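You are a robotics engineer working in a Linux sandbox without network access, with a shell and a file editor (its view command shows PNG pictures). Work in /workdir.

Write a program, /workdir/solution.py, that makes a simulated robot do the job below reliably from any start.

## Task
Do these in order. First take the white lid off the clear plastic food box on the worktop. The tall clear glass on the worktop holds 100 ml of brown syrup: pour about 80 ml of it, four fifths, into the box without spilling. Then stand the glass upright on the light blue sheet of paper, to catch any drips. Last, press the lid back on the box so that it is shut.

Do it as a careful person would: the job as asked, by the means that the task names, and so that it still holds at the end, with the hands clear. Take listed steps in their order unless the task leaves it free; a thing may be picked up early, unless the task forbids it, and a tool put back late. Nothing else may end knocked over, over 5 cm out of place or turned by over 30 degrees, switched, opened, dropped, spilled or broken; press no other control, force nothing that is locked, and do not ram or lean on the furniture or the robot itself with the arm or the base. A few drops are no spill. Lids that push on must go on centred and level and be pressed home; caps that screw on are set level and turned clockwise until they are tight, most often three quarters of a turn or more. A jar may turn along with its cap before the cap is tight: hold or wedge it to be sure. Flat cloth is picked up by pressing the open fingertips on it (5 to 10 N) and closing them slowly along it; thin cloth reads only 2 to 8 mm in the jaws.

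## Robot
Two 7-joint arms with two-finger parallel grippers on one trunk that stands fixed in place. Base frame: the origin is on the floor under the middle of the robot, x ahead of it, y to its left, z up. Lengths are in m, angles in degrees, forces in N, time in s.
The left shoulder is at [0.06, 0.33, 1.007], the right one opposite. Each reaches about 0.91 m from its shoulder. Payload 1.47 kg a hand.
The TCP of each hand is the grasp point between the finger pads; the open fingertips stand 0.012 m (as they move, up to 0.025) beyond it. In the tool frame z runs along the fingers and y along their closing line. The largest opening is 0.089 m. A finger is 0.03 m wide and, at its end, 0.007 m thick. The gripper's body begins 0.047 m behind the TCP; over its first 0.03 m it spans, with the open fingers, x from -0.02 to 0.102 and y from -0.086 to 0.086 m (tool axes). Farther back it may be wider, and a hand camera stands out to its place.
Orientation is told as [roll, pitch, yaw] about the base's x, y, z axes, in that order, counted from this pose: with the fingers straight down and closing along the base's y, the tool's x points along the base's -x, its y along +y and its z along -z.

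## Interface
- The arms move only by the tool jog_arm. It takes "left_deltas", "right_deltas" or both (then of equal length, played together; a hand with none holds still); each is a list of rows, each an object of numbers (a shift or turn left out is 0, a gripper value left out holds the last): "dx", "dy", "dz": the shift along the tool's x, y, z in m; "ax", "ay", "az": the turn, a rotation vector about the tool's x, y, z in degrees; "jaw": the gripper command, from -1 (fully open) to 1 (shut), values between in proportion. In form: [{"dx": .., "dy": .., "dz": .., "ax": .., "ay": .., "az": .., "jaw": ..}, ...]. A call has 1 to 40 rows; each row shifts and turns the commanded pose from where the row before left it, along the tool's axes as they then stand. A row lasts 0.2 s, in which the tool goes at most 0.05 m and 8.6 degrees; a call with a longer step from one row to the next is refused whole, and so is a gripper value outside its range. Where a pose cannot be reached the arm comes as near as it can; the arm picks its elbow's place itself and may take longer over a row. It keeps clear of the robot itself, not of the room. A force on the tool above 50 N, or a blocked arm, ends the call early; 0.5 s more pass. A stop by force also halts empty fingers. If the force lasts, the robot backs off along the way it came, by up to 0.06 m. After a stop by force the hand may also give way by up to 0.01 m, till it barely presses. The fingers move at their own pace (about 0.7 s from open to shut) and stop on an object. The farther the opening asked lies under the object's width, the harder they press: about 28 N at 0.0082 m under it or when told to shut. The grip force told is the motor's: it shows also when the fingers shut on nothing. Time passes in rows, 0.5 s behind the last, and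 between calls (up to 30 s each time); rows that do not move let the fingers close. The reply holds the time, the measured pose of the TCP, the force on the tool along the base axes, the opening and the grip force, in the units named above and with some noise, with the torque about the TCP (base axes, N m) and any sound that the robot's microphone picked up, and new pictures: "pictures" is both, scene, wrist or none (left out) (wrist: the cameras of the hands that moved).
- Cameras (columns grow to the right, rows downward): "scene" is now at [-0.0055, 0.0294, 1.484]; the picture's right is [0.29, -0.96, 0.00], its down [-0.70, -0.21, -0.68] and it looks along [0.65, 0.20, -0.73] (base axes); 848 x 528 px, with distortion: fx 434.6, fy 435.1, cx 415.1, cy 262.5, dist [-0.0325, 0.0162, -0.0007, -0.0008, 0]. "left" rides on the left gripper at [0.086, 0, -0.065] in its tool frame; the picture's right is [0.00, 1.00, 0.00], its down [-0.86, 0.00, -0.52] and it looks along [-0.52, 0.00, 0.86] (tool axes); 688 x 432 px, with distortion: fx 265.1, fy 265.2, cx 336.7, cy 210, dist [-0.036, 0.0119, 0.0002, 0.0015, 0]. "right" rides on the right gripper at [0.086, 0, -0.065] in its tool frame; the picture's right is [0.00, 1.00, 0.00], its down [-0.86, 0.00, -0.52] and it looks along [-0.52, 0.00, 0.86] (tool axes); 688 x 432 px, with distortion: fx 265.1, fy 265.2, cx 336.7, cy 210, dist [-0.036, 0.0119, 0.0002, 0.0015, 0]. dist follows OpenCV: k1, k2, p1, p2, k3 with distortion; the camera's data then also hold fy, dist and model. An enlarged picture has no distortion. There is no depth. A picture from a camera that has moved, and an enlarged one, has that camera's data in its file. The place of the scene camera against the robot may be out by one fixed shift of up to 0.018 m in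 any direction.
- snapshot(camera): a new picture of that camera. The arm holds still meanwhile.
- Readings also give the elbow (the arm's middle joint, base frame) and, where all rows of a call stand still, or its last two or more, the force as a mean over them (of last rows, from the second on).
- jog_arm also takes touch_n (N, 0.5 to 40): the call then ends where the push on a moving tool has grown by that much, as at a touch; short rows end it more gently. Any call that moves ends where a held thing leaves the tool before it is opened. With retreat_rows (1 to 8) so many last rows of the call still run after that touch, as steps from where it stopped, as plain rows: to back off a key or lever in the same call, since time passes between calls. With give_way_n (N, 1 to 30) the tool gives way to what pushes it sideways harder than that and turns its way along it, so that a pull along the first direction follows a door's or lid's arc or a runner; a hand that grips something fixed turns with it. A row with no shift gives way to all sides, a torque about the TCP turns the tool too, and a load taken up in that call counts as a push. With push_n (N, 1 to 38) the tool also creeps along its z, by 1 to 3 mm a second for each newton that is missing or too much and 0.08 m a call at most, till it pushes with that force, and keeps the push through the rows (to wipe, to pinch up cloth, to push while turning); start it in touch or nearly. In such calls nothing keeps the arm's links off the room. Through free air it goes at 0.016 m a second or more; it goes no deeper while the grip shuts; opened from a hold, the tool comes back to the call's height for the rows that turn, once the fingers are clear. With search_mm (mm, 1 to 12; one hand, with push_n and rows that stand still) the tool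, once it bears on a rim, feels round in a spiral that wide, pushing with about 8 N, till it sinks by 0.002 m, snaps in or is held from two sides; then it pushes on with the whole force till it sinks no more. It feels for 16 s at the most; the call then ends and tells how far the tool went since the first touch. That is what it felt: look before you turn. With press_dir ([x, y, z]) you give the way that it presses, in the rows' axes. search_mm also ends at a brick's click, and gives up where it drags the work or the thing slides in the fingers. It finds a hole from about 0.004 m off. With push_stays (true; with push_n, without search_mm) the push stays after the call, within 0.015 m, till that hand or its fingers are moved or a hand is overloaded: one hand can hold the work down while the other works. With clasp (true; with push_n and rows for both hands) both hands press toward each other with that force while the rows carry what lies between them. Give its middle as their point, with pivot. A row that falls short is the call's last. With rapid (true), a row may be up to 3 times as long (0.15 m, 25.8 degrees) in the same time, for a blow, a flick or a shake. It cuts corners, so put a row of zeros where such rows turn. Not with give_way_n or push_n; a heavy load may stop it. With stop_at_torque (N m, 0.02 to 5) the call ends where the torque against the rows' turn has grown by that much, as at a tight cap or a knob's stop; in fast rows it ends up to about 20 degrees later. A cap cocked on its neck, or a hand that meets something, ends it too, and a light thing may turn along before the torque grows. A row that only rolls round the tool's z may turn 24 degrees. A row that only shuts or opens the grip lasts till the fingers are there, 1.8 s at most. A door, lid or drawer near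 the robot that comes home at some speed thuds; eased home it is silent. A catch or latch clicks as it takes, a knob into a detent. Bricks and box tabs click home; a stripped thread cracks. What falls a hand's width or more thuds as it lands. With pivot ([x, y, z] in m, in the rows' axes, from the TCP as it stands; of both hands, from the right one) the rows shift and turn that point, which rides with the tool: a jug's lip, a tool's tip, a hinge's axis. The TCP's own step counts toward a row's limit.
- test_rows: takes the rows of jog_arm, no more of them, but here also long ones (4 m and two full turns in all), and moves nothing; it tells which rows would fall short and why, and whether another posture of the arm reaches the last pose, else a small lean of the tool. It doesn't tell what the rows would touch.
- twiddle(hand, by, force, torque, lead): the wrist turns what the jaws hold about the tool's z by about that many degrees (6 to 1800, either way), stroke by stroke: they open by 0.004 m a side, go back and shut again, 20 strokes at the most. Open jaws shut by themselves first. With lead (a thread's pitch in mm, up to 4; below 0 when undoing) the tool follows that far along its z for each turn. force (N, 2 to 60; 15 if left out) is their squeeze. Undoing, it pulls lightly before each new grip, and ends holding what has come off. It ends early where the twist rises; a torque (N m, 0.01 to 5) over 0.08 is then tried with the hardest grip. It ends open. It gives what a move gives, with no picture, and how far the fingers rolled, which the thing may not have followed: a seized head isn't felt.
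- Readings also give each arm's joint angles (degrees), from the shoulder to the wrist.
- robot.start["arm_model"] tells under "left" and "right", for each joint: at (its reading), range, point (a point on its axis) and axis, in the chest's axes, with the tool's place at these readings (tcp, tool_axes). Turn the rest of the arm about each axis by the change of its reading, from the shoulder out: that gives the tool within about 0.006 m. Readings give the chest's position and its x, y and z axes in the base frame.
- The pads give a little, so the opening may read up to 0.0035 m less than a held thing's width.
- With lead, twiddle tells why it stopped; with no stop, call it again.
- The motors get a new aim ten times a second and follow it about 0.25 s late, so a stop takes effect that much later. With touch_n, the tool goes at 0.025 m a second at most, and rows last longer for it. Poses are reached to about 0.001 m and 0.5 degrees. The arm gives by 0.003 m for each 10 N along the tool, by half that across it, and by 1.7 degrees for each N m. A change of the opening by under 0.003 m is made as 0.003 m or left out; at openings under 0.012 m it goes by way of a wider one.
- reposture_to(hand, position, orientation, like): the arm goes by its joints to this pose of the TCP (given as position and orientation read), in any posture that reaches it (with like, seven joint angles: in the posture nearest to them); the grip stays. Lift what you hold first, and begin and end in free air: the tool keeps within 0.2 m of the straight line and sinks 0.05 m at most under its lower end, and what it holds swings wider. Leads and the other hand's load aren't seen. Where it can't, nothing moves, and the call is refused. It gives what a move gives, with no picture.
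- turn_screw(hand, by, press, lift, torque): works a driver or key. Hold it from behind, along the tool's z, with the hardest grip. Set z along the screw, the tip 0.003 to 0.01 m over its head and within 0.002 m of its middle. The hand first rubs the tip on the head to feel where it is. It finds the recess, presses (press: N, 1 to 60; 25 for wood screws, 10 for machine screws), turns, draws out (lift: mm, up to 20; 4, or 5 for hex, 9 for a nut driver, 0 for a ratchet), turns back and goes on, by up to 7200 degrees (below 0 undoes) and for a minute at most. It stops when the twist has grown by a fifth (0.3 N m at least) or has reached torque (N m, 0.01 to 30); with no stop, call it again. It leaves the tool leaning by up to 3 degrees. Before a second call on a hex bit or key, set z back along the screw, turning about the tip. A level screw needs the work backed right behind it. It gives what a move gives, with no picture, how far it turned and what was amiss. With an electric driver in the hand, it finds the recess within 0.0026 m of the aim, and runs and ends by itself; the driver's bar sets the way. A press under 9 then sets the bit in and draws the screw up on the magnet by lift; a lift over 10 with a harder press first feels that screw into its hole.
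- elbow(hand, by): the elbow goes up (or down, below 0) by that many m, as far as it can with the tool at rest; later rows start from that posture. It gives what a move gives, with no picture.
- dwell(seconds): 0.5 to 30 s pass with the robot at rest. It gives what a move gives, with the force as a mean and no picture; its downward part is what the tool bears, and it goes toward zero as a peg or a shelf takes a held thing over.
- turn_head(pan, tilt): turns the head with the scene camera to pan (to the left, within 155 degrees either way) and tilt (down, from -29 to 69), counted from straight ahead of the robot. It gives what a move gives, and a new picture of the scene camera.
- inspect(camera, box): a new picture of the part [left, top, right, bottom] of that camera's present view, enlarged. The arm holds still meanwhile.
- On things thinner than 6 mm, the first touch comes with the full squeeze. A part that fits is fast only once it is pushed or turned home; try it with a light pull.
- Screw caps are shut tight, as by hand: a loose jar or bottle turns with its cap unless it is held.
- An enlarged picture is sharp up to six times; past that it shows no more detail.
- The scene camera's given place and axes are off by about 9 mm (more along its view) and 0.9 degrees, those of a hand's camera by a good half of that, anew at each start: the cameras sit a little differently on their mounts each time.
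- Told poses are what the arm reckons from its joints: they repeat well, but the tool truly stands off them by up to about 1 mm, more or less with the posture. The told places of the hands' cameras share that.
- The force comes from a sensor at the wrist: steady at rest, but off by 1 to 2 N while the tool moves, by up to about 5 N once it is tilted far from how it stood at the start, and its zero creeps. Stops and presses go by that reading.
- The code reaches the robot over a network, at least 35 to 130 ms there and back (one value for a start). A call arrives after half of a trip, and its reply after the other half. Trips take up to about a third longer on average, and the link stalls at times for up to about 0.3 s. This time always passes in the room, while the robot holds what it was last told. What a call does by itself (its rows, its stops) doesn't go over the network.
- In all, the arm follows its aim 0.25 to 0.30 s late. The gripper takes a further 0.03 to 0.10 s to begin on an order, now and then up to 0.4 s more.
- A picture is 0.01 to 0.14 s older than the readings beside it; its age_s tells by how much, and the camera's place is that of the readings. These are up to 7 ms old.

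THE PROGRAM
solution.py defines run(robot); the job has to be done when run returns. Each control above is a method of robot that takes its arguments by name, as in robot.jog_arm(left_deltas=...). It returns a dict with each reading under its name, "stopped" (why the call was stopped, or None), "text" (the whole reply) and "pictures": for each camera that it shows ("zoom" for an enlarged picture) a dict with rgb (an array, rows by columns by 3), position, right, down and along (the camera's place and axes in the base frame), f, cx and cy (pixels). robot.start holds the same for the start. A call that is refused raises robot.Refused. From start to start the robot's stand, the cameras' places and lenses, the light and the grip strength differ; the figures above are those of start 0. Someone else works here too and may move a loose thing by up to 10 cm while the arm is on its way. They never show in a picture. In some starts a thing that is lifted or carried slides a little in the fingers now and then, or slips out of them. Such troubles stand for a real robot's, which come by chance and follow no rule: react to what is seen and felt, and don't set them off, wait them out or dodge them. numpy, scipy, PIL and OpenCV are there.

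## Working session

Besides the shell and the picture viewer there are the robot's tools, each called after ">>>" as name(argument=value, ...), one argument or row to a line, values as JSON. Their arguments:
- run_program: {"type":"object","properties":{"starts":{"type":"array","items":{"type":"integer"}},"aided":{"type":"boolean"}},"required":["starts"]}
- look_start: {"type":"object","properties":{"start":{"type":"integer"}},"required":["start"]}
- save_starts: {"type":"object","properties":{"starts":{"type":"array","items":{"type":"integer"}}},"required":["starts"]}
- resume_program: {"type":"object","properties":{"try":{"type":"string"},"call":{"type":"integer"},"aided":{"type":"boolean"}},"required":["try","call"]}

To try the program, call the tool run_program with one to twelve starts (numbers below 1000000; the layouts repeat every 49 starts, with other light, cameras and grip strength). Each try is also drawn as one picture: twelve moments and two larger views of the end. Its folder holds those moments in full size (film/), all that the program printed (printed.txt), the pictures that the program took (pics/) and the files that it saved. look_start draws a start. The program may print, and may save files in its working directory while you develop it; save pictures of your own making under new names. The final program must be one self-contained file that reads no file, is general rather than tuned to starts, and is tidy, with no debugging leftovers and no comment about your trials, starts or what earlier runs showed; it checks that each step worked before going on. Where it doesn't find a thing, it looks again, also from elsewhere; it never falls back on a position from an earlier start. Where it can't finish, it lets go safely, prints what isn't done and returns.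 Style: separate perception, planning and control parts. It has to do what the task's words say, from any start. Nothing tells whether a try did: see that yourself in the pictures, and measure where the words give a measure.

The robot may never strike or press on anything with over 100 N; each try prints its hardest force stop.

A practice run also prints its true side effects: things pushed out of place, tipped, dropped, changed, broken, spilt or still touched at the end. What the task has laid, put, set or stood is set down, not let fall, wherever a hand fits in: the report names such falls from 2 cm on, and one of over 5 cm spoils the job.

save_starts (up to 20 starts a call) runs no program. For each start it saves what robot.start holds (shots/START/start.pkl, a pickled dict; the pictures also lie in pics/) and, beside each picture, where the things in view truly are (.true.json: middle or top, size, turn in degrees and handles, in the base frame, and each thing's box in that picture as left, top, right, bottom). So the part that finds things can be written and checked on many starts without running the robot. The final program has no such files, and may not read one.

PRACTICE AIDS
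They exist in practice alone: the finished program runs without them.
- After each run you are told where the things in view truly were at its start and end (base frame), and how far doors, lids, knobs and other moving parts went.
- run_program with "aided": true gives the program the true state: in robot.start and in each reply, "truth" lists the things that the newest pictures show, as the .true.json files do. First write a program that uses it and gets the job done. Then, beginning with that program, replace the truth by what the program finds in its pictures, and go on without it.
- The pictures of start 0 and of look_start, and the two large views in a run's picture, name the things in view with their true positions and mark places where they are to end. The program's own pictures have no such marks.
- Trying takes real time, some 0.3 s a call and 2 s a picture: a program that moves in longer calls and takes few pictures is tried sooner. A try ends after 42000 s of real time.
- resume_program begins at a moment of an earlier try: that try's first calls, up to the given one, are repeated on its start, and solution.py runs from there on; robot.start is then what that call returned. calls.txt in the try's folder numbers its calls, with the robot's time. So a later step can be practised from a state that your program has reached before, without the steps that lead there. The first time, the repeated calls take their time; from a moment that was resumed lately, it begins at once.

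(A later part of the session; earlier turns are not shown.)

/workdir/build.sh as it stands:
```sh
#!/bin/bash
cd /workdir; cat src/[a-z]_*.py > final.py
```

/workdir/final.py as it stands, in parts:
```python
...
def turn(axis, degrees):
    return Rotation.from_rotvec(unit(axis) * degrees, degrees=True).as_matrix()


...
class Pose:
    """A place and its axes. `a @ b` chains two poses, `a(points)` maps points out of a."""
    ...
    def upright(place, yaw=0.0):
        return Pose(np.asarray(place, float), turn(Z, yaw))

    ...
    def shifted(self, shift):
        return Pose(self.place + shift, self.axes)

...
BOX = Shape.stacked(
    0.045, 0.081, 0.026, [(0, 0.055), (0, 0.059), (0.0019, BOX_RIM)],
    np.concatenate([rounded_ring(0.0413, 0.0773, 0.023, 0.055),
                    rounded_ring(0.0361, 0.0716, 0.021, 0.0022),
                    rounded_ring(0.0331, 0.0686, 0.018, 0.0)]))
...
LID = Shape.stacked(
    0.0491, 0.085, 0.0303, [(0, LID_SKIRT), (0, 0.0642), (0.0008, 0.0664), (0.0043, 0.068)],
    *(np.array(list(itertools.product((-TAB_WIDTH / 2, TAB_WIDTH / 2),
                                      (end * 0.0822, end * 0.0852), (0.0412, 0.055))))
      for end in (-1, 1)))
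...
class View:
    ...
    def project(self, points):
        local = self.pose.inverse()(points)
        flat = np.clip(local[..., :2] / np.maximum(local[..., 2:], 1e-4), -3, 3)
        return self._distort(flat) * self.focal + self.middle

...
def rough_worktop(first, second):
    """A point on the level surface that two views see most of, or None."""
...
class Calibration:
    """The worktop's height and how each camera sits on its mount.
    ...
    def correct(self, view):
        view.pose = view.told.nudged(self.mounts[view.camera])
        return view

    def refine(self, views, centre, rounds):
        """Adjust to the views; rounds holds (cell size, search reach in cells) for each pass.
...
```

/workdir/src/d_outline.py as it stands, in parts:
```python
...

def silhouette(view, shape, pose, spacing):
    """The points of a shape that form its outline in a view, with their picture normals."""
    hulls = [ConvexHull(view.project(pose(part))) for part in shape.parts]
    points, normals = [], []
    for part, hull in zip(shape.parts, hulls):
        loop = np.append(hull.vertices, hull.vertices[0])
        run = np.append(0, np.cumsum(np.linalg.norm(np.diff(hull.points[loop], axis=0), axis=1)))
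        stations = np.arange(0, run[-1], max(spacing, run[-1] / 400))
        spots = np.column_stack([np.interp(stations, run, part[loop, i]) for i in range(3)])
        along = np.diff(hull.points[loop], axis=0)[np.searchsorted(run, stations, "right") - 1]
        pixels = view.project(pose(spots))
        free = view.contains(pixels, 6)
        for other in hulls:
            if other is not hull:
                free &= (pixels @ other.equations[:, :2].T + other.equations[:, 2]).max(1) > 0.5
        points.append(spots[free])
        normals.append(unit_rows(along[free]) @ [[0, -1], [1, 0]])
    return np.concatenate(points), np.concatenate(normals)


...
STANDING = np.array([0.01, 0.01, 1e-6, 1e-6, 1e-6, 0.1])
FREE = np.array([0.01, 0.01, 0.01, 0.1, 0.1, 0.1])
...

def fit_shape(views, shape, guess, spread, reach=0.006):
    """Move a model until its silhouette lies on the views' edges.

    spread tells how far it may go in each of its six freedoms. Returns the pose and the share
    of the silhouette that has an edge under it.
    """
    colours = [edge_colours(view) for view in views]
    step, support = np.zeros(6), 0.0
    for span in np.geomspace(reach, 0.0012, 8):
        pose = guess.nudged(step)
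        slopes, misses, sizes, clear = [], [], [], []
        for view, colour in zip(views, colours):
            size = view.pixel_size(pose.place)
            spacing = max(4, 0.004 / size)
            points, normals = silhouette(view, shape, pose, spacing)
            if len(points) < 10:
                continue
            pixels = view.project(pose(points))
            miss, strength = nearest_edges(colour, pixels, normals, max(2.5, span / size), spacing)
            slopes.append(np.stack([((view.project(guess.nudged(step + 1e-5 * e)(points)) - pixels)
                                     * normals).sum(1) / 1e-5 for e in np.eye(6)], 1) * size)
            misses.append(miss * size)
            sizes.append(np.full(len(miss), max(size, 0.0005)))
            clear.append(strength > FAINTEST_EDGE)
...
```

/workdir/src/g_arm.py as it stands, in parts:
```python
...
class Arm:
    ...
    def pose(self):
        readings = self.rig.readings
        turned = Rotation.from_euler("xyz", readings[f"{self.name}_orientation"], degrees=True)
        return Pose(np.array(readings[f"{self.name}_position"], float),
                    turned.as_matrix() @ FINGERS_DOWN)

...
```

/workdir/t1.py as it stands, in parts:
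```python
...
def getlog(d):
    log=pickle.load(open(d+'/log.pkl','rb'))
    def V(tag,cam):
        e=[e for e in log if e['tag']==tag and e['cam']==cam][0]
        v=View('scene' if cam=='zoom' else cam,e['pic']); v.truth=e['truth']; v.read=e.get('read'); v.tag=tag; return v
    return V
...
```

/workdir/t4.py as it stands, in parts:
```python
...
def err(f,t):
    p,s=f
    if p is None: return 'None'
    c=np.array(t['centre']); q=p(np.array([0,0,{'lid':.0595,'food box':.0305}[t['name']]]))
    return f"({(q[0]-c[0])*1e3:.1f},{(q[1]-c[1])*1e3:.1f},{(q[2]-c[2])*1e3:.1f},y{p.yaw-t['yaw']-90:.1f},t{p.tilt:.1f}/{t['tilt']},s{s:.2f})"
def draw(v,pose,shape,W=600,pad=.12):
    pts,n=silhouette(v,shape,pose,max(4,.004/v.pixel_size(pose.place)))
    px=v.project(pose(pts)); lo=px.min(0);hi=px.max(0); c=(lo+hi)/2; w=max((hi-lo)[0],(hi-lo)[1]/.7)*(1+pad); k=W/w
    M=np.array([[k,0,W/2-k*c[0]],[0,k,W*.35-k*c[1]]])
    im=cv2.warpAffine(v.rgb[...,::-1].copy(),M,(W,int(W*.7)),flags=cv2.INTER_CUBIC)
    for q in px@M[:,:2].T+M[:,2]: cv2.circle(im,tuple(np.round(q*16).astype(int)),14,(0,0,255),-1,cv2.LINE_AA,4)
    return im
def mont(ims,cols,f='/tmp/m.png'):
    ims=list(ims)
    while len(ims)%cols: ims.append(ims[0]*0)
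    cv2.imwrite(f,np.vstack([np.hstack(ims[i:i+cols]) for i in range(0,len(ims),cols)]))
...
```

```bash
cd /workdir && cat t1.py t4.py lm.py mk.sh show.sh; cat e15.py | head -80; ls runs; cat runs/023_start0/printed.txt | cut -c1-220 | head -90
```

```text
import sys,pickle,time
from final import *
np.set_printoptions(precision=2,suppress=True,linewidth=160)
def getlog(d):
    log=pickle.load(open(d+'/log.pkl','rb'))
    def V(tag,cam):
        e=[e for e in log if e['tag']==tag and e['cam']==cam][0]
        v=View('scene' if cam=='zoom' else cam,e['pic']); v.truth=e['truth']; v.read=e.get('read'); v.tag=tag; return v
    return V
def calib(V,say=True):
    t=time.time()
    p=rough_worktop(V('start','left'),V('start','right'))
    cal=Calibration(p[2])
    L=np.array(V('mid','scene').truth['lid']['centre'])
    views=[V(t,c) for t in('start','mid','hover') for c in('left','right')]+[V('mid','scene'),V('mid','zoom'),V('pre','left'),V('pre','right')]
    s=cal.refine(views,L+[.14,0,0],[(.002,14),(.0015,5)])
    if say:
        print('rough',p,'height',round(cal.height*1000,2),s,round(time.time()-t,1))
        for c,m in cal.mounts.items(): print('  ',c,m[:3]*1000,np.degrees(m[3:]))
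    return cal,views
if __name__=='__main__':
    for d in sys.argv[1:]:
        cal,views=calib(getlog(d))
        pickle.dump((cal.height,cal.mounts),open(d+'/cal.pkl','wb'))
        print('   dev',[np.round(v.pose.distance(v.told.nudged(cal.mounts[v.camera]))*1000,1) for v in views],[np.round(v.pose.angle(v.told.nudged(cal.mounts[v.camera])),2) for v in views])
from t1 import *
def cals(d):
    h,m=pickle.load(open(d+'/cal.pkl','rb')); c=Calibration(h); c.mounts=m; return c
def err(f,t):
    p,s=f
    if p is None: return 'None'
    c=np.array(t['centre']); q=p(np.array([0,0,{'lid':.0595,'food box':.0305}[t['name']]]))
    return f"({(q[0]-c[0])*1e3:.1f},{(q[1]-c[1])*1e3:.1f},{(q[2]-c[2])*1e3:.1f},y{p.yaw-t['yaw']-90:.1f},t{p.tilt:.1f}/{t['tilt']},s{s:.2f})"
def draw(v,pose,shape,W=600,pad=.12):
    pts,n=silhouette(v,shape,pose,max(4,.004/v.pixel_size(pose.place)))
    px=v.project(pose(pts)); lo=px.min(0);hi=px.max(0); c=(lo+hi)/2; w=max((hi-lo)[0],(hi-lo)[1]/.7)*(1+pad); k=W/w
    M=np.array([[k,0,W/2-k*c[0]],[0,k,W*.35-k*c[1]]])
    im=cv2.warpAffine(v.rgb[...,::-1].copy(),M,(W,int(W*.7)),flags=cv2.INTER_CUBIC)
    for q in px@M[:,:2].T+M[:,2]: cv2.circle(im,tuple(np.round(q*16).astype(int)),14,(0,0,255),-1,cv2.LINE_AA,4)
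    return im
def mont(ims,cols,f='/tmp/m.png'):
    ims=list(ims)
    while len(ims)%cols: ims.append(ims[0]*0)
    cv2.imwrite(f,np.vstack([np.hstack(ims[i:i+cols]) for i in range(0,len(ims),cols)]))
if __name__=='__main__':
  for d in sys.argv[1:]:
    V=getlog(d); cal=cals(d); C=lambda *a:cal.correct(V(*a)); raw=Calibration(cal.height+.012)
    T=V('mid','scene').truth; print(d); t=time.time()
    vs=[raw.correct(V('start','left')),raw.correct(V('start','right')),raw.correct(V('head','scene'))]
    print('  raw cands',[np.round((p.place-T['lid']['centre'])[:2]*1000).tolist() for p in search_shape(vs,LID,np.array([.6,0,raw.height]),(.35,.5))])
    vs=[C('mid','left'),C('mid','right'),C('mid','scene')]
    cands=search_shape(vs,LID,np.array([.6,0,cal.height]),(.35,.5))
    print('  mid',[err(fit_shape(vs,LID,g,STANDING),T['lid']) for g in cands[:3]],round(time.time()-t,1))
    L=fit_shape(vs,LID,cands[0],STANDING)[0]
    print('  single',[k+':'+c+err(fit_shape([C(k,c)],LID,L,STANDING),T['lid']) for k,c in(('hover','left'),('hover','right'),('pre','left'),('pre','right'),('pre','zoom'))])
    T=V('open','zoom').truth
    for vs in([C('open','zoom')],[C('open','right')],[C('open','scene')]):
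        cands=search_shape(vs,BOX,L.place+[.05,-.04,0],(.12,.12))
        print('  box',[err(fit_shape(vs,BOX,g,STANDING),T['food box']) for g in cands[:3]])
import sys
from lib import *
log=pickle.load(open(sys.argv[1]+'/log.pkl','rb')); cols=int(sys.argv[2]); W=int(sys.argv[3])
ims=[]
for k in sys.argv[4:]:
    tag,cam=k.split(':')
    e=[e for e in log if e['tag']==tag and e['cam']==cam][0]
    im=e['pic']['rgb'][...,::-1]; im=cv2.resize(im,(W,int(W*.625)),interpolation=cv2.INTER_AREA).copy()
    cv2.putText(im,k,(4,14),0,.5,(0,0,255),1); ims.append(im)
while len(ims)%cols: ims.append(ims[0]*0)
cv2.imwrite('/tmp/m.png',np.vstack([np.hstack(ims[i:i+cols]) for i in range(0,len(ims),cols)]))
#!/bin/bash
cat lib.py $1 > solution.py
#!/bin/bash
grep -v "joints allow" $1/printed.txt | grep -v "${3:-tall glass}" | sed "s/'size': [^]]*],//; s/'name': //; s/'centre': //; s/'foot_top_z'://" | cut -c1-${2:-150}
def run(robot):
    b=Bot(robot)
    T=tr(b)
    grip(b,'left',.064)
    tr(b)
    b.move('left',b.p['left']+[0,.05,0],v=.02)
    b.move('left',b.p['left']+[0,.05,.08],v=.03)
    T=tr(b)
    L=np.array(T['lid']['centre'])
    zoomat(b,'scene',L-[0,0,.02],150,'s0')
    R=HR(90,90)
    grip(b,'right',0)
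    b.repost('right',[L[0],L[1],1.04],R)
    b.snap('right','r0')
    b.move('right',[L[0],L[1],.978+tipext(0)+.012],R)
    print(robot.dwell(seconds=.5)['right_force'])
    b.move('right',[L[0],L[1],.978+tipext(0)-.005],R,v=.002,touch_n=2)
    tr(b)
    for k in range(14):
        b.move('right',b.p['right']-[0,0,.001],R)
        r=robot.dwell(seconds=.5); print('   dwell',r['right_position'],r['right_force'],r['text'].split('\n')[-1])
        tr(b)
        if r['right_force'][2]>36: break
    b.move('right',b.p['right']+[0,0,.06],R,v=.02)
    b.move('right',b.p['right']+[0,-.15,.03],R,v=.04)
    tr(b)
    zoomat(b,'scene',L-[0,0,.02],150,'s1')
004_start4
005_start0
006_start4
007_start4
008_start4
009_start4
010_start4
011_start4
012_start4
013_start4
014_start4
015_start4
016_start4
017_start4
018_start4
019_start4
020_start4
021_start4
022_start4
023_start0
023_start1
023_start2
023_start3
023_start5
023_start6
t=4.3 right [0.4949, -0.1599, 1.1725] [-0.1, 0.1, -0.5] F [0.4, 0.1, 0.1] gap 0.0888 J [-47, -44, 44, 119, 50, 67, -38]  
TRUE mid | lid [0.515, 0.1, 0.973] -90.0 0 | food  [0.515, 0.1, 0.944] -90.0 0 | tall  [0.67, -0.12, 0.989] -90.0 0 | craft [0.835, -0.12, 0.914] None None
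t=7.1 left [0.4947, 0.3405, 1.1731] [-0.3, 0.5, 0.1] F [0.7, 0.4, 0.6] gap 0.0888 J [-53, -35, 28, 121, 45, 71, -58]  
TRUE mid | lid [0.515, 0.1, 0.973] -90.0 0 | food  [0.515, 0.1, 0.944] -90.0 0 | tall  [0.67, -0.12, 0.989] -90.0 0 | craft [0.835, -0.12, 0.914] None None
t=9.7 right [0.5146, -0.0594, 1.0732] [-0.4, 0.6, 0.2] F [0.0, -0.2, 0.1] gap 0.0888 J [7, 0, 1, 119, 72, 72, -114]  
t=11.8 left [0.5155, 0.2999, 1.0731] [0.5, -0.1, 0.1] F [1.5, -1.0, -1.0] gap 0.0888 J [-41, 6, 19, 108, 54, 96, -122]  
t=12.8 left [0.5155, 0.3002, 1.0729]  F [1.7, -1.4, -1.1] gap 0.064 J [-41, 6, 19, 108, 54, 96, -122]  
TRUE hover | lid [0.515, 0.1, 0.973] -90.0 0 | food  [0.515, 0.1, 0.944] -90.0 0 | tall  [0.67, -0.12, 0.989] -90.0 0 | craft [0.835, -0.12, 0.914] None None
t=14.5 left [0.5149, 0.236, 1.0586] [-0.1, 0.2, 0.3] F [1.8, -1.4, -1.3] gap 0.064 J [-37, 3, 22, 115, 58, 89, -121]  
t=14.5 right [0.5149, -0.029, 1.0497] [-0.1, 1.0, -0.3] F [0.3, -0.6, -0.1] gap 0.0888 J [10, 3, 4, 119, 75, 67, -116]  
t=15.9 left [0.5151, 0.2359, 0.9582] [0.1, 0.1, -0.1] F [1.8, -1.4, -1.6] gap 0.064 J [-35, 11, 22, 121, 58, 79, -131]  
t=15.9 right [0.515, -0.03, 0.9422] [0.0, 0.0, 0.2] F [0.6, -0.3, -0.4] gap 0.0888 J [10, 13, 4, 123, 81, 63, -131]  
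TRUE pre | lid [0.515, 0.1, 0.973] -90.0 0 | food  [0.515, 0.1, 0.944] -90.0 0 | tall  [0.67, -0.12, 0.989] -90.0 0 | craft [0.835, -0.12, 0.914] None None
t=18.7 right [0.5148, 0.0386, 0.9426] [-0.2, 0.6, 0.6] F [0.2, -0.5, -0.2] gap 0.0888 J [15, 16, 8, 119, 86, 56, -129]  
t=20.5 right [0.5148, 0.0382, 0.9427]  F [0.1, -0.9, 2.3] gap 0.0788 J [15, 16, 8, 119, 86, 56, -129]  
t=23.2 left [0.5148, 0.2053, 0.9591] [-0.2, -0.5, 0.8] F [1.9, -1.1, -1.0] gap 0.064 J [-32, 10, 23, 123, 60, 76, -130]  
t=24.8 left [0.5149, 0.2057, 0.9592]  F [2.1, -1.2, -1.1] gap 0.05 J [-32, 10, 23, 123, 60, 76, -130]  
TRUE gripped | lid [0.515, 0.1, 0.973] -90.0 0 | food  [0.515, 0.1, 0.944] -90.0 0 | tall  [0.67, -0.12, 0.989] -90.0 0 | craft [0.835, -0.12, 0.914] None None
t=27.1 right [0.5147, 0.0355, 0.9448] [-0.3, 0.5, 1.1] F [-0.6, 0.3, 3.6] gap 0.0788 J [19, 13, 8, 117, 71, 48, -114]  
t=27.1 left [0.5151, 0.2056, 0.9592]  F [2.5, -1.3, -1.1] gap 0.05 J [-32, 10, 23, 123, 60, 76, -130]  
t=29.3 right [0.5148, 0.0333, 0.9474] [-0.2, 0.8, 1.4] F [0.5, 1.6, 2.8] gap 0.0788 J [23, 12, 6, 114, 52, 44, -97]  ['heard: pop']
t=29.3 left [0.5153, 0.2059, 0.96]  F [1.8, -1.5, 1.7] gap 0.05 J [-32, 10, 23, 123, 61, 77, -131]  ['heard: pop']
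t=30.4 left [0.5151, 0.2055, 0.9608] [0.1, -0.3, 0.5] F [1.7, -1.3, -1.1] gap 0.05 J [-32, 10, 23, 123, 60, 76, -130]  
TRUE peeled | lid [0.515, 0.1, 0.976] -90.0 1 | food  [0.515, 0.1, 0.944] -90.0 0 | tall  [0.67, -0.12, 0.989] -90.0 0 | craft [0.835, -0.12, 0.914] None None
t=32.9 right [0.515, 0.0376, 0.9418] [0.0, -0.4, -0.2] F [-0.2, -0.4, 1.7] gap 0.0788 J [14, 16, 9, 119, 85, 55, -129]  
t=35.7 left [0.5147, 0.2055, 0.9968] [-0.3, -0.3, 0.5] F [2.0, -1.2, -1.7] gap 0.05 J [-33, 6, 23, 121, 60, 80, -127]  
TRUE lifted | lid [0.515, 0.1, 1.012] -90.0 0 | food  [0.515, 0.101, 0.945] -90.0 1 | tall  [0.67, -0.12, 0.989] -90.0 0 | craft [0.835, -0.12, 0.914] None None
t=38.0 left [0.5155, 0.4061, 0.9967] [0.5, 0.3, 0.4] F [1.8, -1.3, -1.5] gap 0.05 J [-44, 20, 12, 101, 46, 99, -132]  
t=39.5 left [0.515, 0.4059, 0.9602] [0.0, 0.1, -0.1] F [2.1, -0.9, -1.2] gap 0.05 J [-44, 23, 11, 103, 45, 96, -135]  
t=40.5 right [0.515, 0.038, 0.9418]  F [0.2, -0.2, -0.2] gap 0.0888 J [14, 16, 9, 119, 86, 56, -129]  
t=42.0 right [0.5147, -0.0419, 0.9422] [-0.3, 0.1, 0.2] F [-0.1, -0.1, -0.2] gap 0.0888 J [8, 12, 5, 124, 80, 64, -131]  
t=43.2 right [0.5144, -0.0818, 1.0415] [-0.6, 0.2, -0.5] F [-0.2, -0.5, -0.3] gap 0.0888 J [4, 2, 2, 122, 72, 72, -119]  
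TRUE open | lid [0.515, 0.3, 0.975] -90.0 0 | food  [0.515, 0.1, 0.944] -90.0 0 | tall  [0.67, -0.12, 0.989] -90.0 0 | craft [0.835, -0.12, 0.914] None None
t=48.0 right [0.6096, -0.224, 1.0539] [-0.4, -0.1, -0.1] F [0.5, -0.5, -0.2] gap 0.0888 J [-2, 1, -5, 123, 84, 61, 62]  
TRUE ghover | lid [0.515, 0.3, 0.975] -90.0 0 | food  [0.515, 0.1, 0.944] -90.0 0 | tall  [0.67, -0.12, 0.989] -90.0 0 | craft [0.835, -0.12, 0.914] None None
t=49.3 right [0.6298, -0.1887, 1.014] [-0.2, 0.6, 0.0] F [0.0, -0.7, -0.4] gap 0.0888 J [0, 8, -2, 121, 90, 56, 57]  
TRUE gpre | lid [0.515, 0.3, 0.975] -90.0 0 | food  [0.515, 0.1, 0.944] -90.0 0 | tall  [0.67, -0.12, 0.989] -90.0 0 | craft [0.835, -0.12, 0.914] None None
t=51.8 right [0.6702, -0.1196, 1.0132] [0.2, 0.4, -0.8] F [0.3, -0.7, -0.1] gap 0.0888 J [5, 15, 2, 111, 94, 48, 59]  
t=53.6 right [0.6702, -0.1198, 1.0135]  F [-0.2, -0.2, -0.1] gap 0.062 J [5, 15, 2, 112, 94, 48, 58]  
TRUE ggrip | lid [0.515, 0.3, 0.975] -90.0 0 | food  [0.515, 0.1, 0.944] -90.0 0 | tall  [0.67, -0.12, 0.989] -90.0 0 | craft [0.835, -0.12, 0.914] None None
t=55.0 right [0.6699, -0.1202, 1.0331] [-0.1, -0.2, -0.9] F [0.4, -0.2, -4.3] gap 0.062 J [5, 13, 2, 111, 92, 48, 61]  
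TRUE glift | lid [0.515, 0.3, 0.975] -90.0 0 | food  [0.515, 0.1, 0.944] -90.0 0 | tall  [0.67, -0.12, 1.009] -90.0 0 | craft [0.835, -0.12, 0.914] None None
t=58.2 right [0.5747, 0.0705, 1.0946] [-0.3, 0.5, -0.4] F [0.5, -0.6, -4.2] gap 0.062 J [18, 7, 13, 110, 91, 36, 71]  
TRUE gpour | lid [0.515, 0.3, 0.975] -90.0 0 | food  [0.515, 0.1, 0.944] -90.0 0 | tall  [0.575, 0.07, 1.07] -80.0 0 | craft [0.835, -0.12, 0.914] None None
t=73.2 right [0.8351, -0.1198, 1.0538] [0.1, 0.2, -0.2] F [0.4, -0.2, -4.5] gap 0.0616 J [9, 40, -1, 71, 84, 39, 81]  
TRUE gover | lid [0.515, 0.3, 0.975] -90.0 0 | food  [0.515, 0.1, 0.944] -90.0 0 | tall  [0.835, -0.121, 1.03] -100.0 0 | craft [0.835, -0.12, 0.914] None None
t=74.6 right [0.8351, -0.1202, 1.0334] [0.1, -0.2, -0.6] F [0.4, -0.4, -4.1] gap 0.0616 J [8, 41, 0, 72, 86, 38, 78]  
t=77.3 right [0.8354, -0.1197, 1.0132] [0.4, 0.3, 11.2] F [0.3, -0.2, -1.7] gap 0.0616 J [8, 42, 1, 72, 88, 38, 75] stopped in row 10 (right hand): the force on the tool changed by as much as was asked; the commanded pos
t=78.5 right [0.8354, -0.1196, 1.0133]  F [0.2, -0.2, 0.1] gap 0.0888 J [8, 42, 1, 72, 88, 38, 75]  
t=80.1 right [0.7702, -0.1964, 1.0134] [-0.9, -0.1, 0.2] F [0.6, -0.2, -0.1] gap 0.0888 J [0, 28, 2, 94, 92, 44, 64]  
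TRUE gdown | lid [0.515, 0.3, 0.975] -90.0 0 | food  [0.515, 0.1, 0.944] -90.0 0 | tall  [0.835, -0.121, 0.989] -101.0 0 | craft [0.835, -0.12, 0.914] None None
t=82.1 right [0.721, -0.2766, 1.1132] [-0.1, -0.3, -0.0] F [-0.1, -0.4, -0.2] gap 0.0888 J [-6, 14, -3, 100, 82, 55, 75]  
t=83.0 left [0.515, 0.4055, 1.0005] [0.0, -0.3, 0.2] F [1.6, -1.6, -1.9] gap 0.05 J [-44, 20, 12, 101, 46, 100, -131]  
t=85.0 left [0.5111, 0.2141, 0.9904] [-1.0, -0.3, -0.3] F [1.8, -1.0, -1.7] gap 0.05 J [-34, 8, 21, 125, 68, 84, -140]  
TRUE lover | lid [0.51, 0.112, 1.022] -90.0 12 | food  [0.515, 0.1, 0.944] -90.0 0 | tall  [0.835, -0.121, 0.989] -101.0 0 | craft [0.835, -0.12, 0.914] None None
t=86.9 left [0.5112, 0.2145, 0.9626] [-0.9, 0.1, -0.6] F [1.9, -1.1, -1.3] gap 0.05 J [-34, 12, 20, 126, 67, 81, -143]  
t=88.4 left [0.5116, 0.202, 0.9627] [-0.5, -0.4, -0.5] F [1.7, -0.6, -0.8] gap 0.05 J [-33, 11, 21, 126, 68, 80, -143]  
t=90.6 left [0.5118, 0.1984, 0.9669] [-0.3, -0.4, -0.3] F [1.2, -1.0, -0.1] gap 0.05 J [-30, 6, 22, 126, 64, 74, -137]  
t=91.8 left [0.5183, 0.1983, 0.9671] [0.2, -0.0, -0.1] F [1.9, -1.1, -1.3] gap 0.05 J [-30, 7, 22, 125, 64, 74, -136]  
t=93.7 left [0.5218, 0.1981, 0.9614] [0.1, 0.2, -0.1] F [1.5, -1.3, -1.7] gap 0.05 J [-30, 10, 22, 122, 60, 76, -129]  
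TRUE lon | lid [0.522, 0.092, 0.975] -90.0 0 | food  [0.521, 0.092, 0.944] -90.0 0 | tall  [0.835, -0.121, 0.989] -101.0 0 | craft [0.835, -0.12, 0.914] None None
t=95.0 left [0.5218, 0.1982, 0.9614]  F [1.7, -1.2, -1.4] gap 0.064 J [-30, 10, 22, 122, 60, 76, -129]  
t=96.3 left [0.5209, 0.2477, 0.9613] [-0.8, -0.2, -0.2] F [1.8, -1.1, -1.2] gap 0.064 J [-33, 12, 19, 119, 56, 80, -131]  
TRUE lfree | lid [0.522, 0.093, 0.975] -90.0 0 | food  [0.521, 0.092, 0.944] -90.0 0 | tall  [0.835, -0.121, 0.989] -101.0 0 | craft [0.835, -0.12, 0.914] None None
t=98.0 left [0.521, 0.3176, 1.0421] [-0.7, -0.3, 0.6] F [1.9, -1.2, -1.3] gap 0.064 J [-38, 10, 14, 108, 52, 95, -125]  
t=99.6 right [0.721, -0.2766, 1.1132]  F [0.1, -0.3, -0.4] gap 0.0 J [-6, 14, -3, 100, 82, 55, 75]  
t=102.9 right [0.5214, 0.0431, 1.0996] [-0.6, 0.1, -0.4] F [0.4, 0.0, -0.1] gap 0.0 J [38, 28, 1, 58, -1, 94, -51]  
t=104.2 right [0.5218, 0.093, 1.0111] [-0.2, 0.0, 0.9] F [0.3, -0.2, 0.0] gap 0.0 J [41, 32, 3, 66, -2, 82, -47]  
t=106.1 right [0.5221, 0.0933, 1.0025] [0.1, 0.3, 5.3] F [0.1, -0.4, 0.6] gap 0.0 J [41, 32, 3, 67, -2, 81, -47] stopped in row 7 (right hand): the force on the tool changed by as much as was asked; the commanded pose no
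t=108.3 right [0.5222, 0.0933, 1.0024]  F [-0.6, -1.1, 4.0] gap 0.0 J [41, 32, 3, 67, -2, 81, -46]  
t=110.6 right [0.5221, 0.0933, 1.002]  F [-3.0, -3.6, 15.0] gap 0.0 J [41, 32, 3, 68, -2, 80, -46]  
t=112.8 right [0.5224, 0.0933, 1.001]  F [-6.1, -6.8, 24.6] gap 0.0 J [41, 31, 3, 69, -2, 79, -46]  ['heard: snap']
t=115.0 right [0.5225, 0.0935, 1.0009]  F [-8.3, -8.7, 32.0] gap 0.0 J [41, 31, 3, 69, -2, 79, -46]  
t=117.3 right [0.5226, 0.0936, 1.0008]  F [-7.7, -9.0, 38.0] gap 0.0 J [41, 31, 3, 70, -2, 78, -46]  
t=118.9 right [0.5219, 0.0929, 1.0498]  F [-0.1, -0.3, 0.2] gap 0.0 J [40, 34, 3, 57, -2, 89, -46]  
t=121.5 right [0.523, -0.1059, 1.0807] [1.1, 1.2, 0.9] F [0.2, -0.6, -0.1] gap 0.0 J [26, 7, -1, 90, 0, 83, -64]  
TRUE end | lid [0.522, 0.093, 0.973] -90.0 0 | food  [0.522, 0.093, 0.944] -90.0 0 | tall  [0.835, -0.121, 0.989] -101.0 0 | craft [0.835, -0.12, 0.914] None None
```

View /workdir/runs/023_start0/film.png

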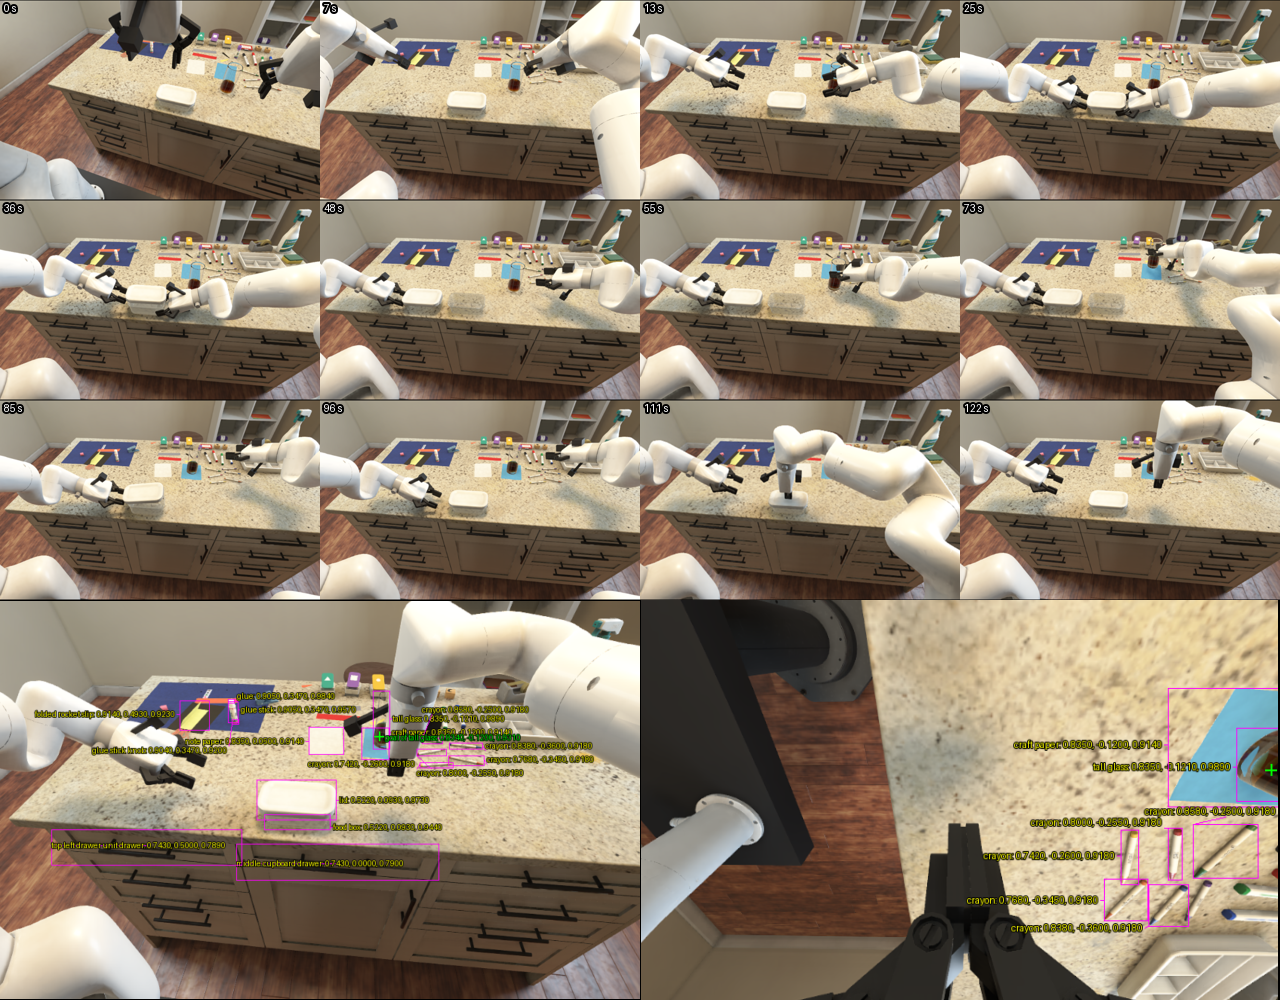

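```bash
cd /workdir && python - <<'E'
import re
s=open('src/d_outline.py').read()
s=s.replace('''def silhouette(view, shape, pose, spacing):
    """The points of a shape that form its outline in a view, with their picture normals."""
    hulls = [ConvexHull(view.project(pose(part))) for part in shape.parts]
    points, normals = [], []
''','''def silhouette(view, shape, pose, spacing, covers=()):
    """The points of a shape that form its outline in a view, with their picture normals.

    Covers are the corner points of things in front of it.
    """
    hulls = [ConvexHull(view.project(corners)) for corners in (*map(pose, shape.parts), *covers)]
    points, normals = [], []
''')
s=s.replace('def fit_shape(views, shape, guess, spread, reach=0.006):','def fit_shape(views, shape, guess, spread, reach=0.006, covers=()):')
s=s.replace('points, normals = silhouette(view, shape, pose, spacing)\n','points, normals = silhouette(view, shape, pose, spacing, covers)\n')
open('src/d_outline.py','w').write(s)
E
./build.sh && cat > t9.py <<'E'
from t4 import *
ims=[]
for k in (0,1,2,3,5,6):
    d=f'runs/023_start{k}'; V=getlog(d)
    p=rough_worktop(V('start','left'),V('start','right')); cal=Calibration(p[2]); T=V('mid','scene').truth
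    L=np.array(T['lid']['centre']); C=lambda *a:cal.correct(V(*a))
    tp=lambda t,z:Pose.upright([*t['centre'][:2],cal.height],t['yaw']+90)
    views=[V(t,c) for t in('start','mid') for c in('left','right')]+[V('mid','scene'),V('mid','zoom')]
    s=cal.refine(views,L+[.14,0,0],[(.002,14),(.0015,5)]); h1=cal.height
    e1=err(fit_shape([C('mid','zoom')],LID,tp(T['lid'],0),STANDING),T['lid'])
    views+=[V('hover',c) for c in('left','right')]
    s=cal.refine(views,L+[.14,0,0],[(.0015,6)]); h2=cal.height
    print(k,round(h1*1e3,1),round(h2*1e3,1),e1,[c+err(fit_shape([C('pre',c)],LID,tp(T['lid'],0),STANDING),T['lid']) for c in('zoom','left','right')])
    out=[]
    for tag in('gpour','lover','lon','lfree'):
        v=C(tag,'zoom'); T=v.truth; cov=()
        if tag!='gpour':
            vl=C(tag,'left'); t=T['lid']
            g=Pose.upright([0,0,0]); 
            if tag=='lover': g=Pose(np.zeros(3),turn(X,-9)@turn(Y,-7))
            g=g.shifted(np.array(t['centre'])-g([0,0,.0595]))
            lid,sup=fit_shape([vl,v],LID,g,FREE); cov=[lid(LID.parts[0])]
            out.append(tag+' lid'+err((lid,sup),t))
        f=fit_shape([v],BOX,tp(T['food box'],0).shifted([.002,-.002,0]),STANDING,covers=cov)
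        f2=fit_shape([v],BOX,tp(T['food box'],0).shifted([.0,-.03,0]),STANDING,covers=cov)
        out.append(tag+' box'+err(f,T['food box'])+f'{f2[1]:.2f}')
        if k in(0,6): ims.append(draw(v,f[0],BOX,400,.5))
    print('   ',*out)
mont(ims,4)
E
python t9.py
```

```text
0 917.1 913.7 (-1.5,-0.5,3.6,y-0.0,t0.0/0,s1.00) ['zoom(-0.5,-0.3,0.2,y0.1,t0.0/0,s1.00)', 'left(-0.4,-0.2,0.2,y0.0,t0.0/0,s0.97)', 'right(-0.1,0.3,0.2,y0.9,t0.0/0,s0.66)']
    gpour box(0.1,0.4,0.2,y0.1,t0.0/0,s0.87)0.60 lover lid(-0.9,-0.0,-0.5,y0.7,t11.4/12,s0.97) lover box(0.1,0.2,0.2,y0.1,t0.0/0,s1.00)0.67 lon lid(-1.2,0.6,0.3,y0.0,t0.5/0,s0.95) lon box(-0.1,0.4,0.2,y-0.0,t0.0/0,s0.92)0.58 lfree lid(-1.3,-0.6,-0.4,y0.0,t0.4/0,s0.95) lfree box(-0.1,0.4,0.2,y-0.0,t0.0/0,s0.89)0.66
1 918.2 913.9 (-1.7,-0.6,4.7,y-0.0,t0.0/0,s1.00) ['zoom(-0.4,-0.6,0.4,y0.0,t0.0/0,s1.00)', 'left(-0.4,-0.7,0.4,y0.0,t0.0/0,s0.98)', 'right(-0.0,-0.4,0.4,y0.1,t0.0/0,s1.00)']
    gpour box(-0.3,-0.8,0.4,y0.1,t0.0/0,s1.00)0.49 lover lid(-0.5,-0.8,0.5,y0.5,t11.4/11,s0.96) lover box(-0.5,-1.1,0.4,y0.1,t0.0/0,s1.00)0.43 lon lid(-0.7,-0.7,0.4,y-0.3,t0.5/0,s0.98) lon box(0.2,-0.9,0.4,y-0.3,t0.0/0,s1.00)0.46 lfree lid(-0.5,-0.6,-0.6,y-0.2,t0.3/0,s0.97) lfree box(0.2,-0.8,0.4,y-0.3,t0.0/0,s1.00)0.44
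2 918.9 913.8 (-1.2,-0.4,5.4,y0.1,t0.0/0,s1.00) ['zoom(0.3,-0.5,0.3,y0.1,t0.0/0,s1.00)', 'left(0.0,0.1,0.3,y0.2,t0.0/0,s1.00)', 'right(1.4,-0.2,0.3,y-0.1,t0.0/0,s0.96)']
    gpour box(0.4,-0.3,0.3,y-0.2,t0.0/0,s0.93)0.54 lover lid(0.3,0.3,0.5,y1.0,t11.8/12,s0.97) lover box(0.1,-1.0,0.3,y-0.1,t0.0/0,s1.00)0.51 lon lid(-0.0,-0.1,-0.1,y0.3,t0.8/1,s0.99) lon box(1.0,-0.5,0.3,y0.4,t0.0/0,s0.92)0.46 lfree lid(0.1,-0.6,-0.4,y0.5,t0.1/0,s0.96) lfree box(0.1,-1.5,0.3,y0.5,t0.0/0,s0.92)0.46
3 913.1 913.4 (0.1,-0.5,-0.4,y0.1,t0.0/0,s0.99) ['zoom(-0.0,-0.4,-0.1,y0.1,t0.0/0,s1.00)', 'left(-0.1,0.5,-0.1,y0.2,t0.0/0,s1.00)', 'right(-0.3,0.3,-0.1,y0.1,t0.0/0,s0.99)']
    gpour box(0.0,-0.7,-0.1,y0.2,t0.0/0,s0.93)0.59 lover lid(-0.1,0.1,-0.9,y0.9,t11.0/11,s0.97) lover box(-0.0,-0.9,-0.1,y0.5,t0.0/0,s1.00)0.42 lon lid(0.1,-0.4,-0.7,y0.3,t0.5/0,s0.94) lon box(0.1,-0.5,-0.1,y0.3,t0.0/0,s1.00)0.44 lfree lid(0.1,-0.4,-1.0,y0.2,t0.4/0,s0.97) lfree box(0.1,-0.5,-0.1,y0.3,t0.0/0,s1.00)0.46
5 913.3 913.9 (0.0,-0.9,-0.2,y-0.1,t0.0/0,s1.00) ['zoom(-0.2,-0.5,0.4,y-0.0,t0.0/0,s1.00)', 'left(-0.6,-0.4,0.4,y0.1,t0.0/0,s0.98)', 'right(0.7,0.0,0.4,y0.1,t0.0/0,s1.00)']
    gpour box(-0.0,0.1,0.4,y0.2,t0.0/0,s0.94)0.62 lover lid(-0.2,-0.2,-0.4,y0.7,t11.4/11,s0.94) lover box(-0.2,-0.4,0.4,y0.2,t0.0/0,s0.99)0.66 lon lid(-0.8,-0.0,0.8,y-0.2,t0.4/0,s0.95) lon box(0.2,-0.5,0.4,y-0.2,t0.0/0,s0.90)0.70 lfree lid(-0.6,-0.7,-0.3,y-0.2,t0.1/0,s0.94) lfree box(0.2,-0.6,0.4,y-0.2,t0.0/0,s0.90)0.61
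6 910.2 913.9 (1.0,-0.8,-3.3,y-0.0,t0.0/0,s1.00) ['zoom(-0.3,-0.5,0.4,y0.0,t0.0/0,s1.00)', 'left(-0.6,-0.2,0.4,y-0.2,t0.0/0,s0.91)', 'right(0.6,0.1,0.4,y0.1,t0.0/0,s0.98)']
    gpour box(0.1,0.0,0.4,y0.2,t0.0/0,s0.96)0.57 lover lid(-0.8,-0.2,0.6,y0.8,t7.8/8,s0.96) lover box(-0.0,-0.3,0.4,y0.3,t0.0/0,s0.94)0.50 lon lid(-0.5,-0.7,0.2,y-0.0,t0.7/1,s0.93) lon box(-0.1,-0.8,0.4,y0.1,t0.0/0,s1.00)0.52 lfree lid(-0.4,-0.8,-0.0,y-0.1,t0.3/0,s0.94) lfree box(-0.1,-1.0,0.4,y0.1,t0.0/0,s1.00)0.49
```

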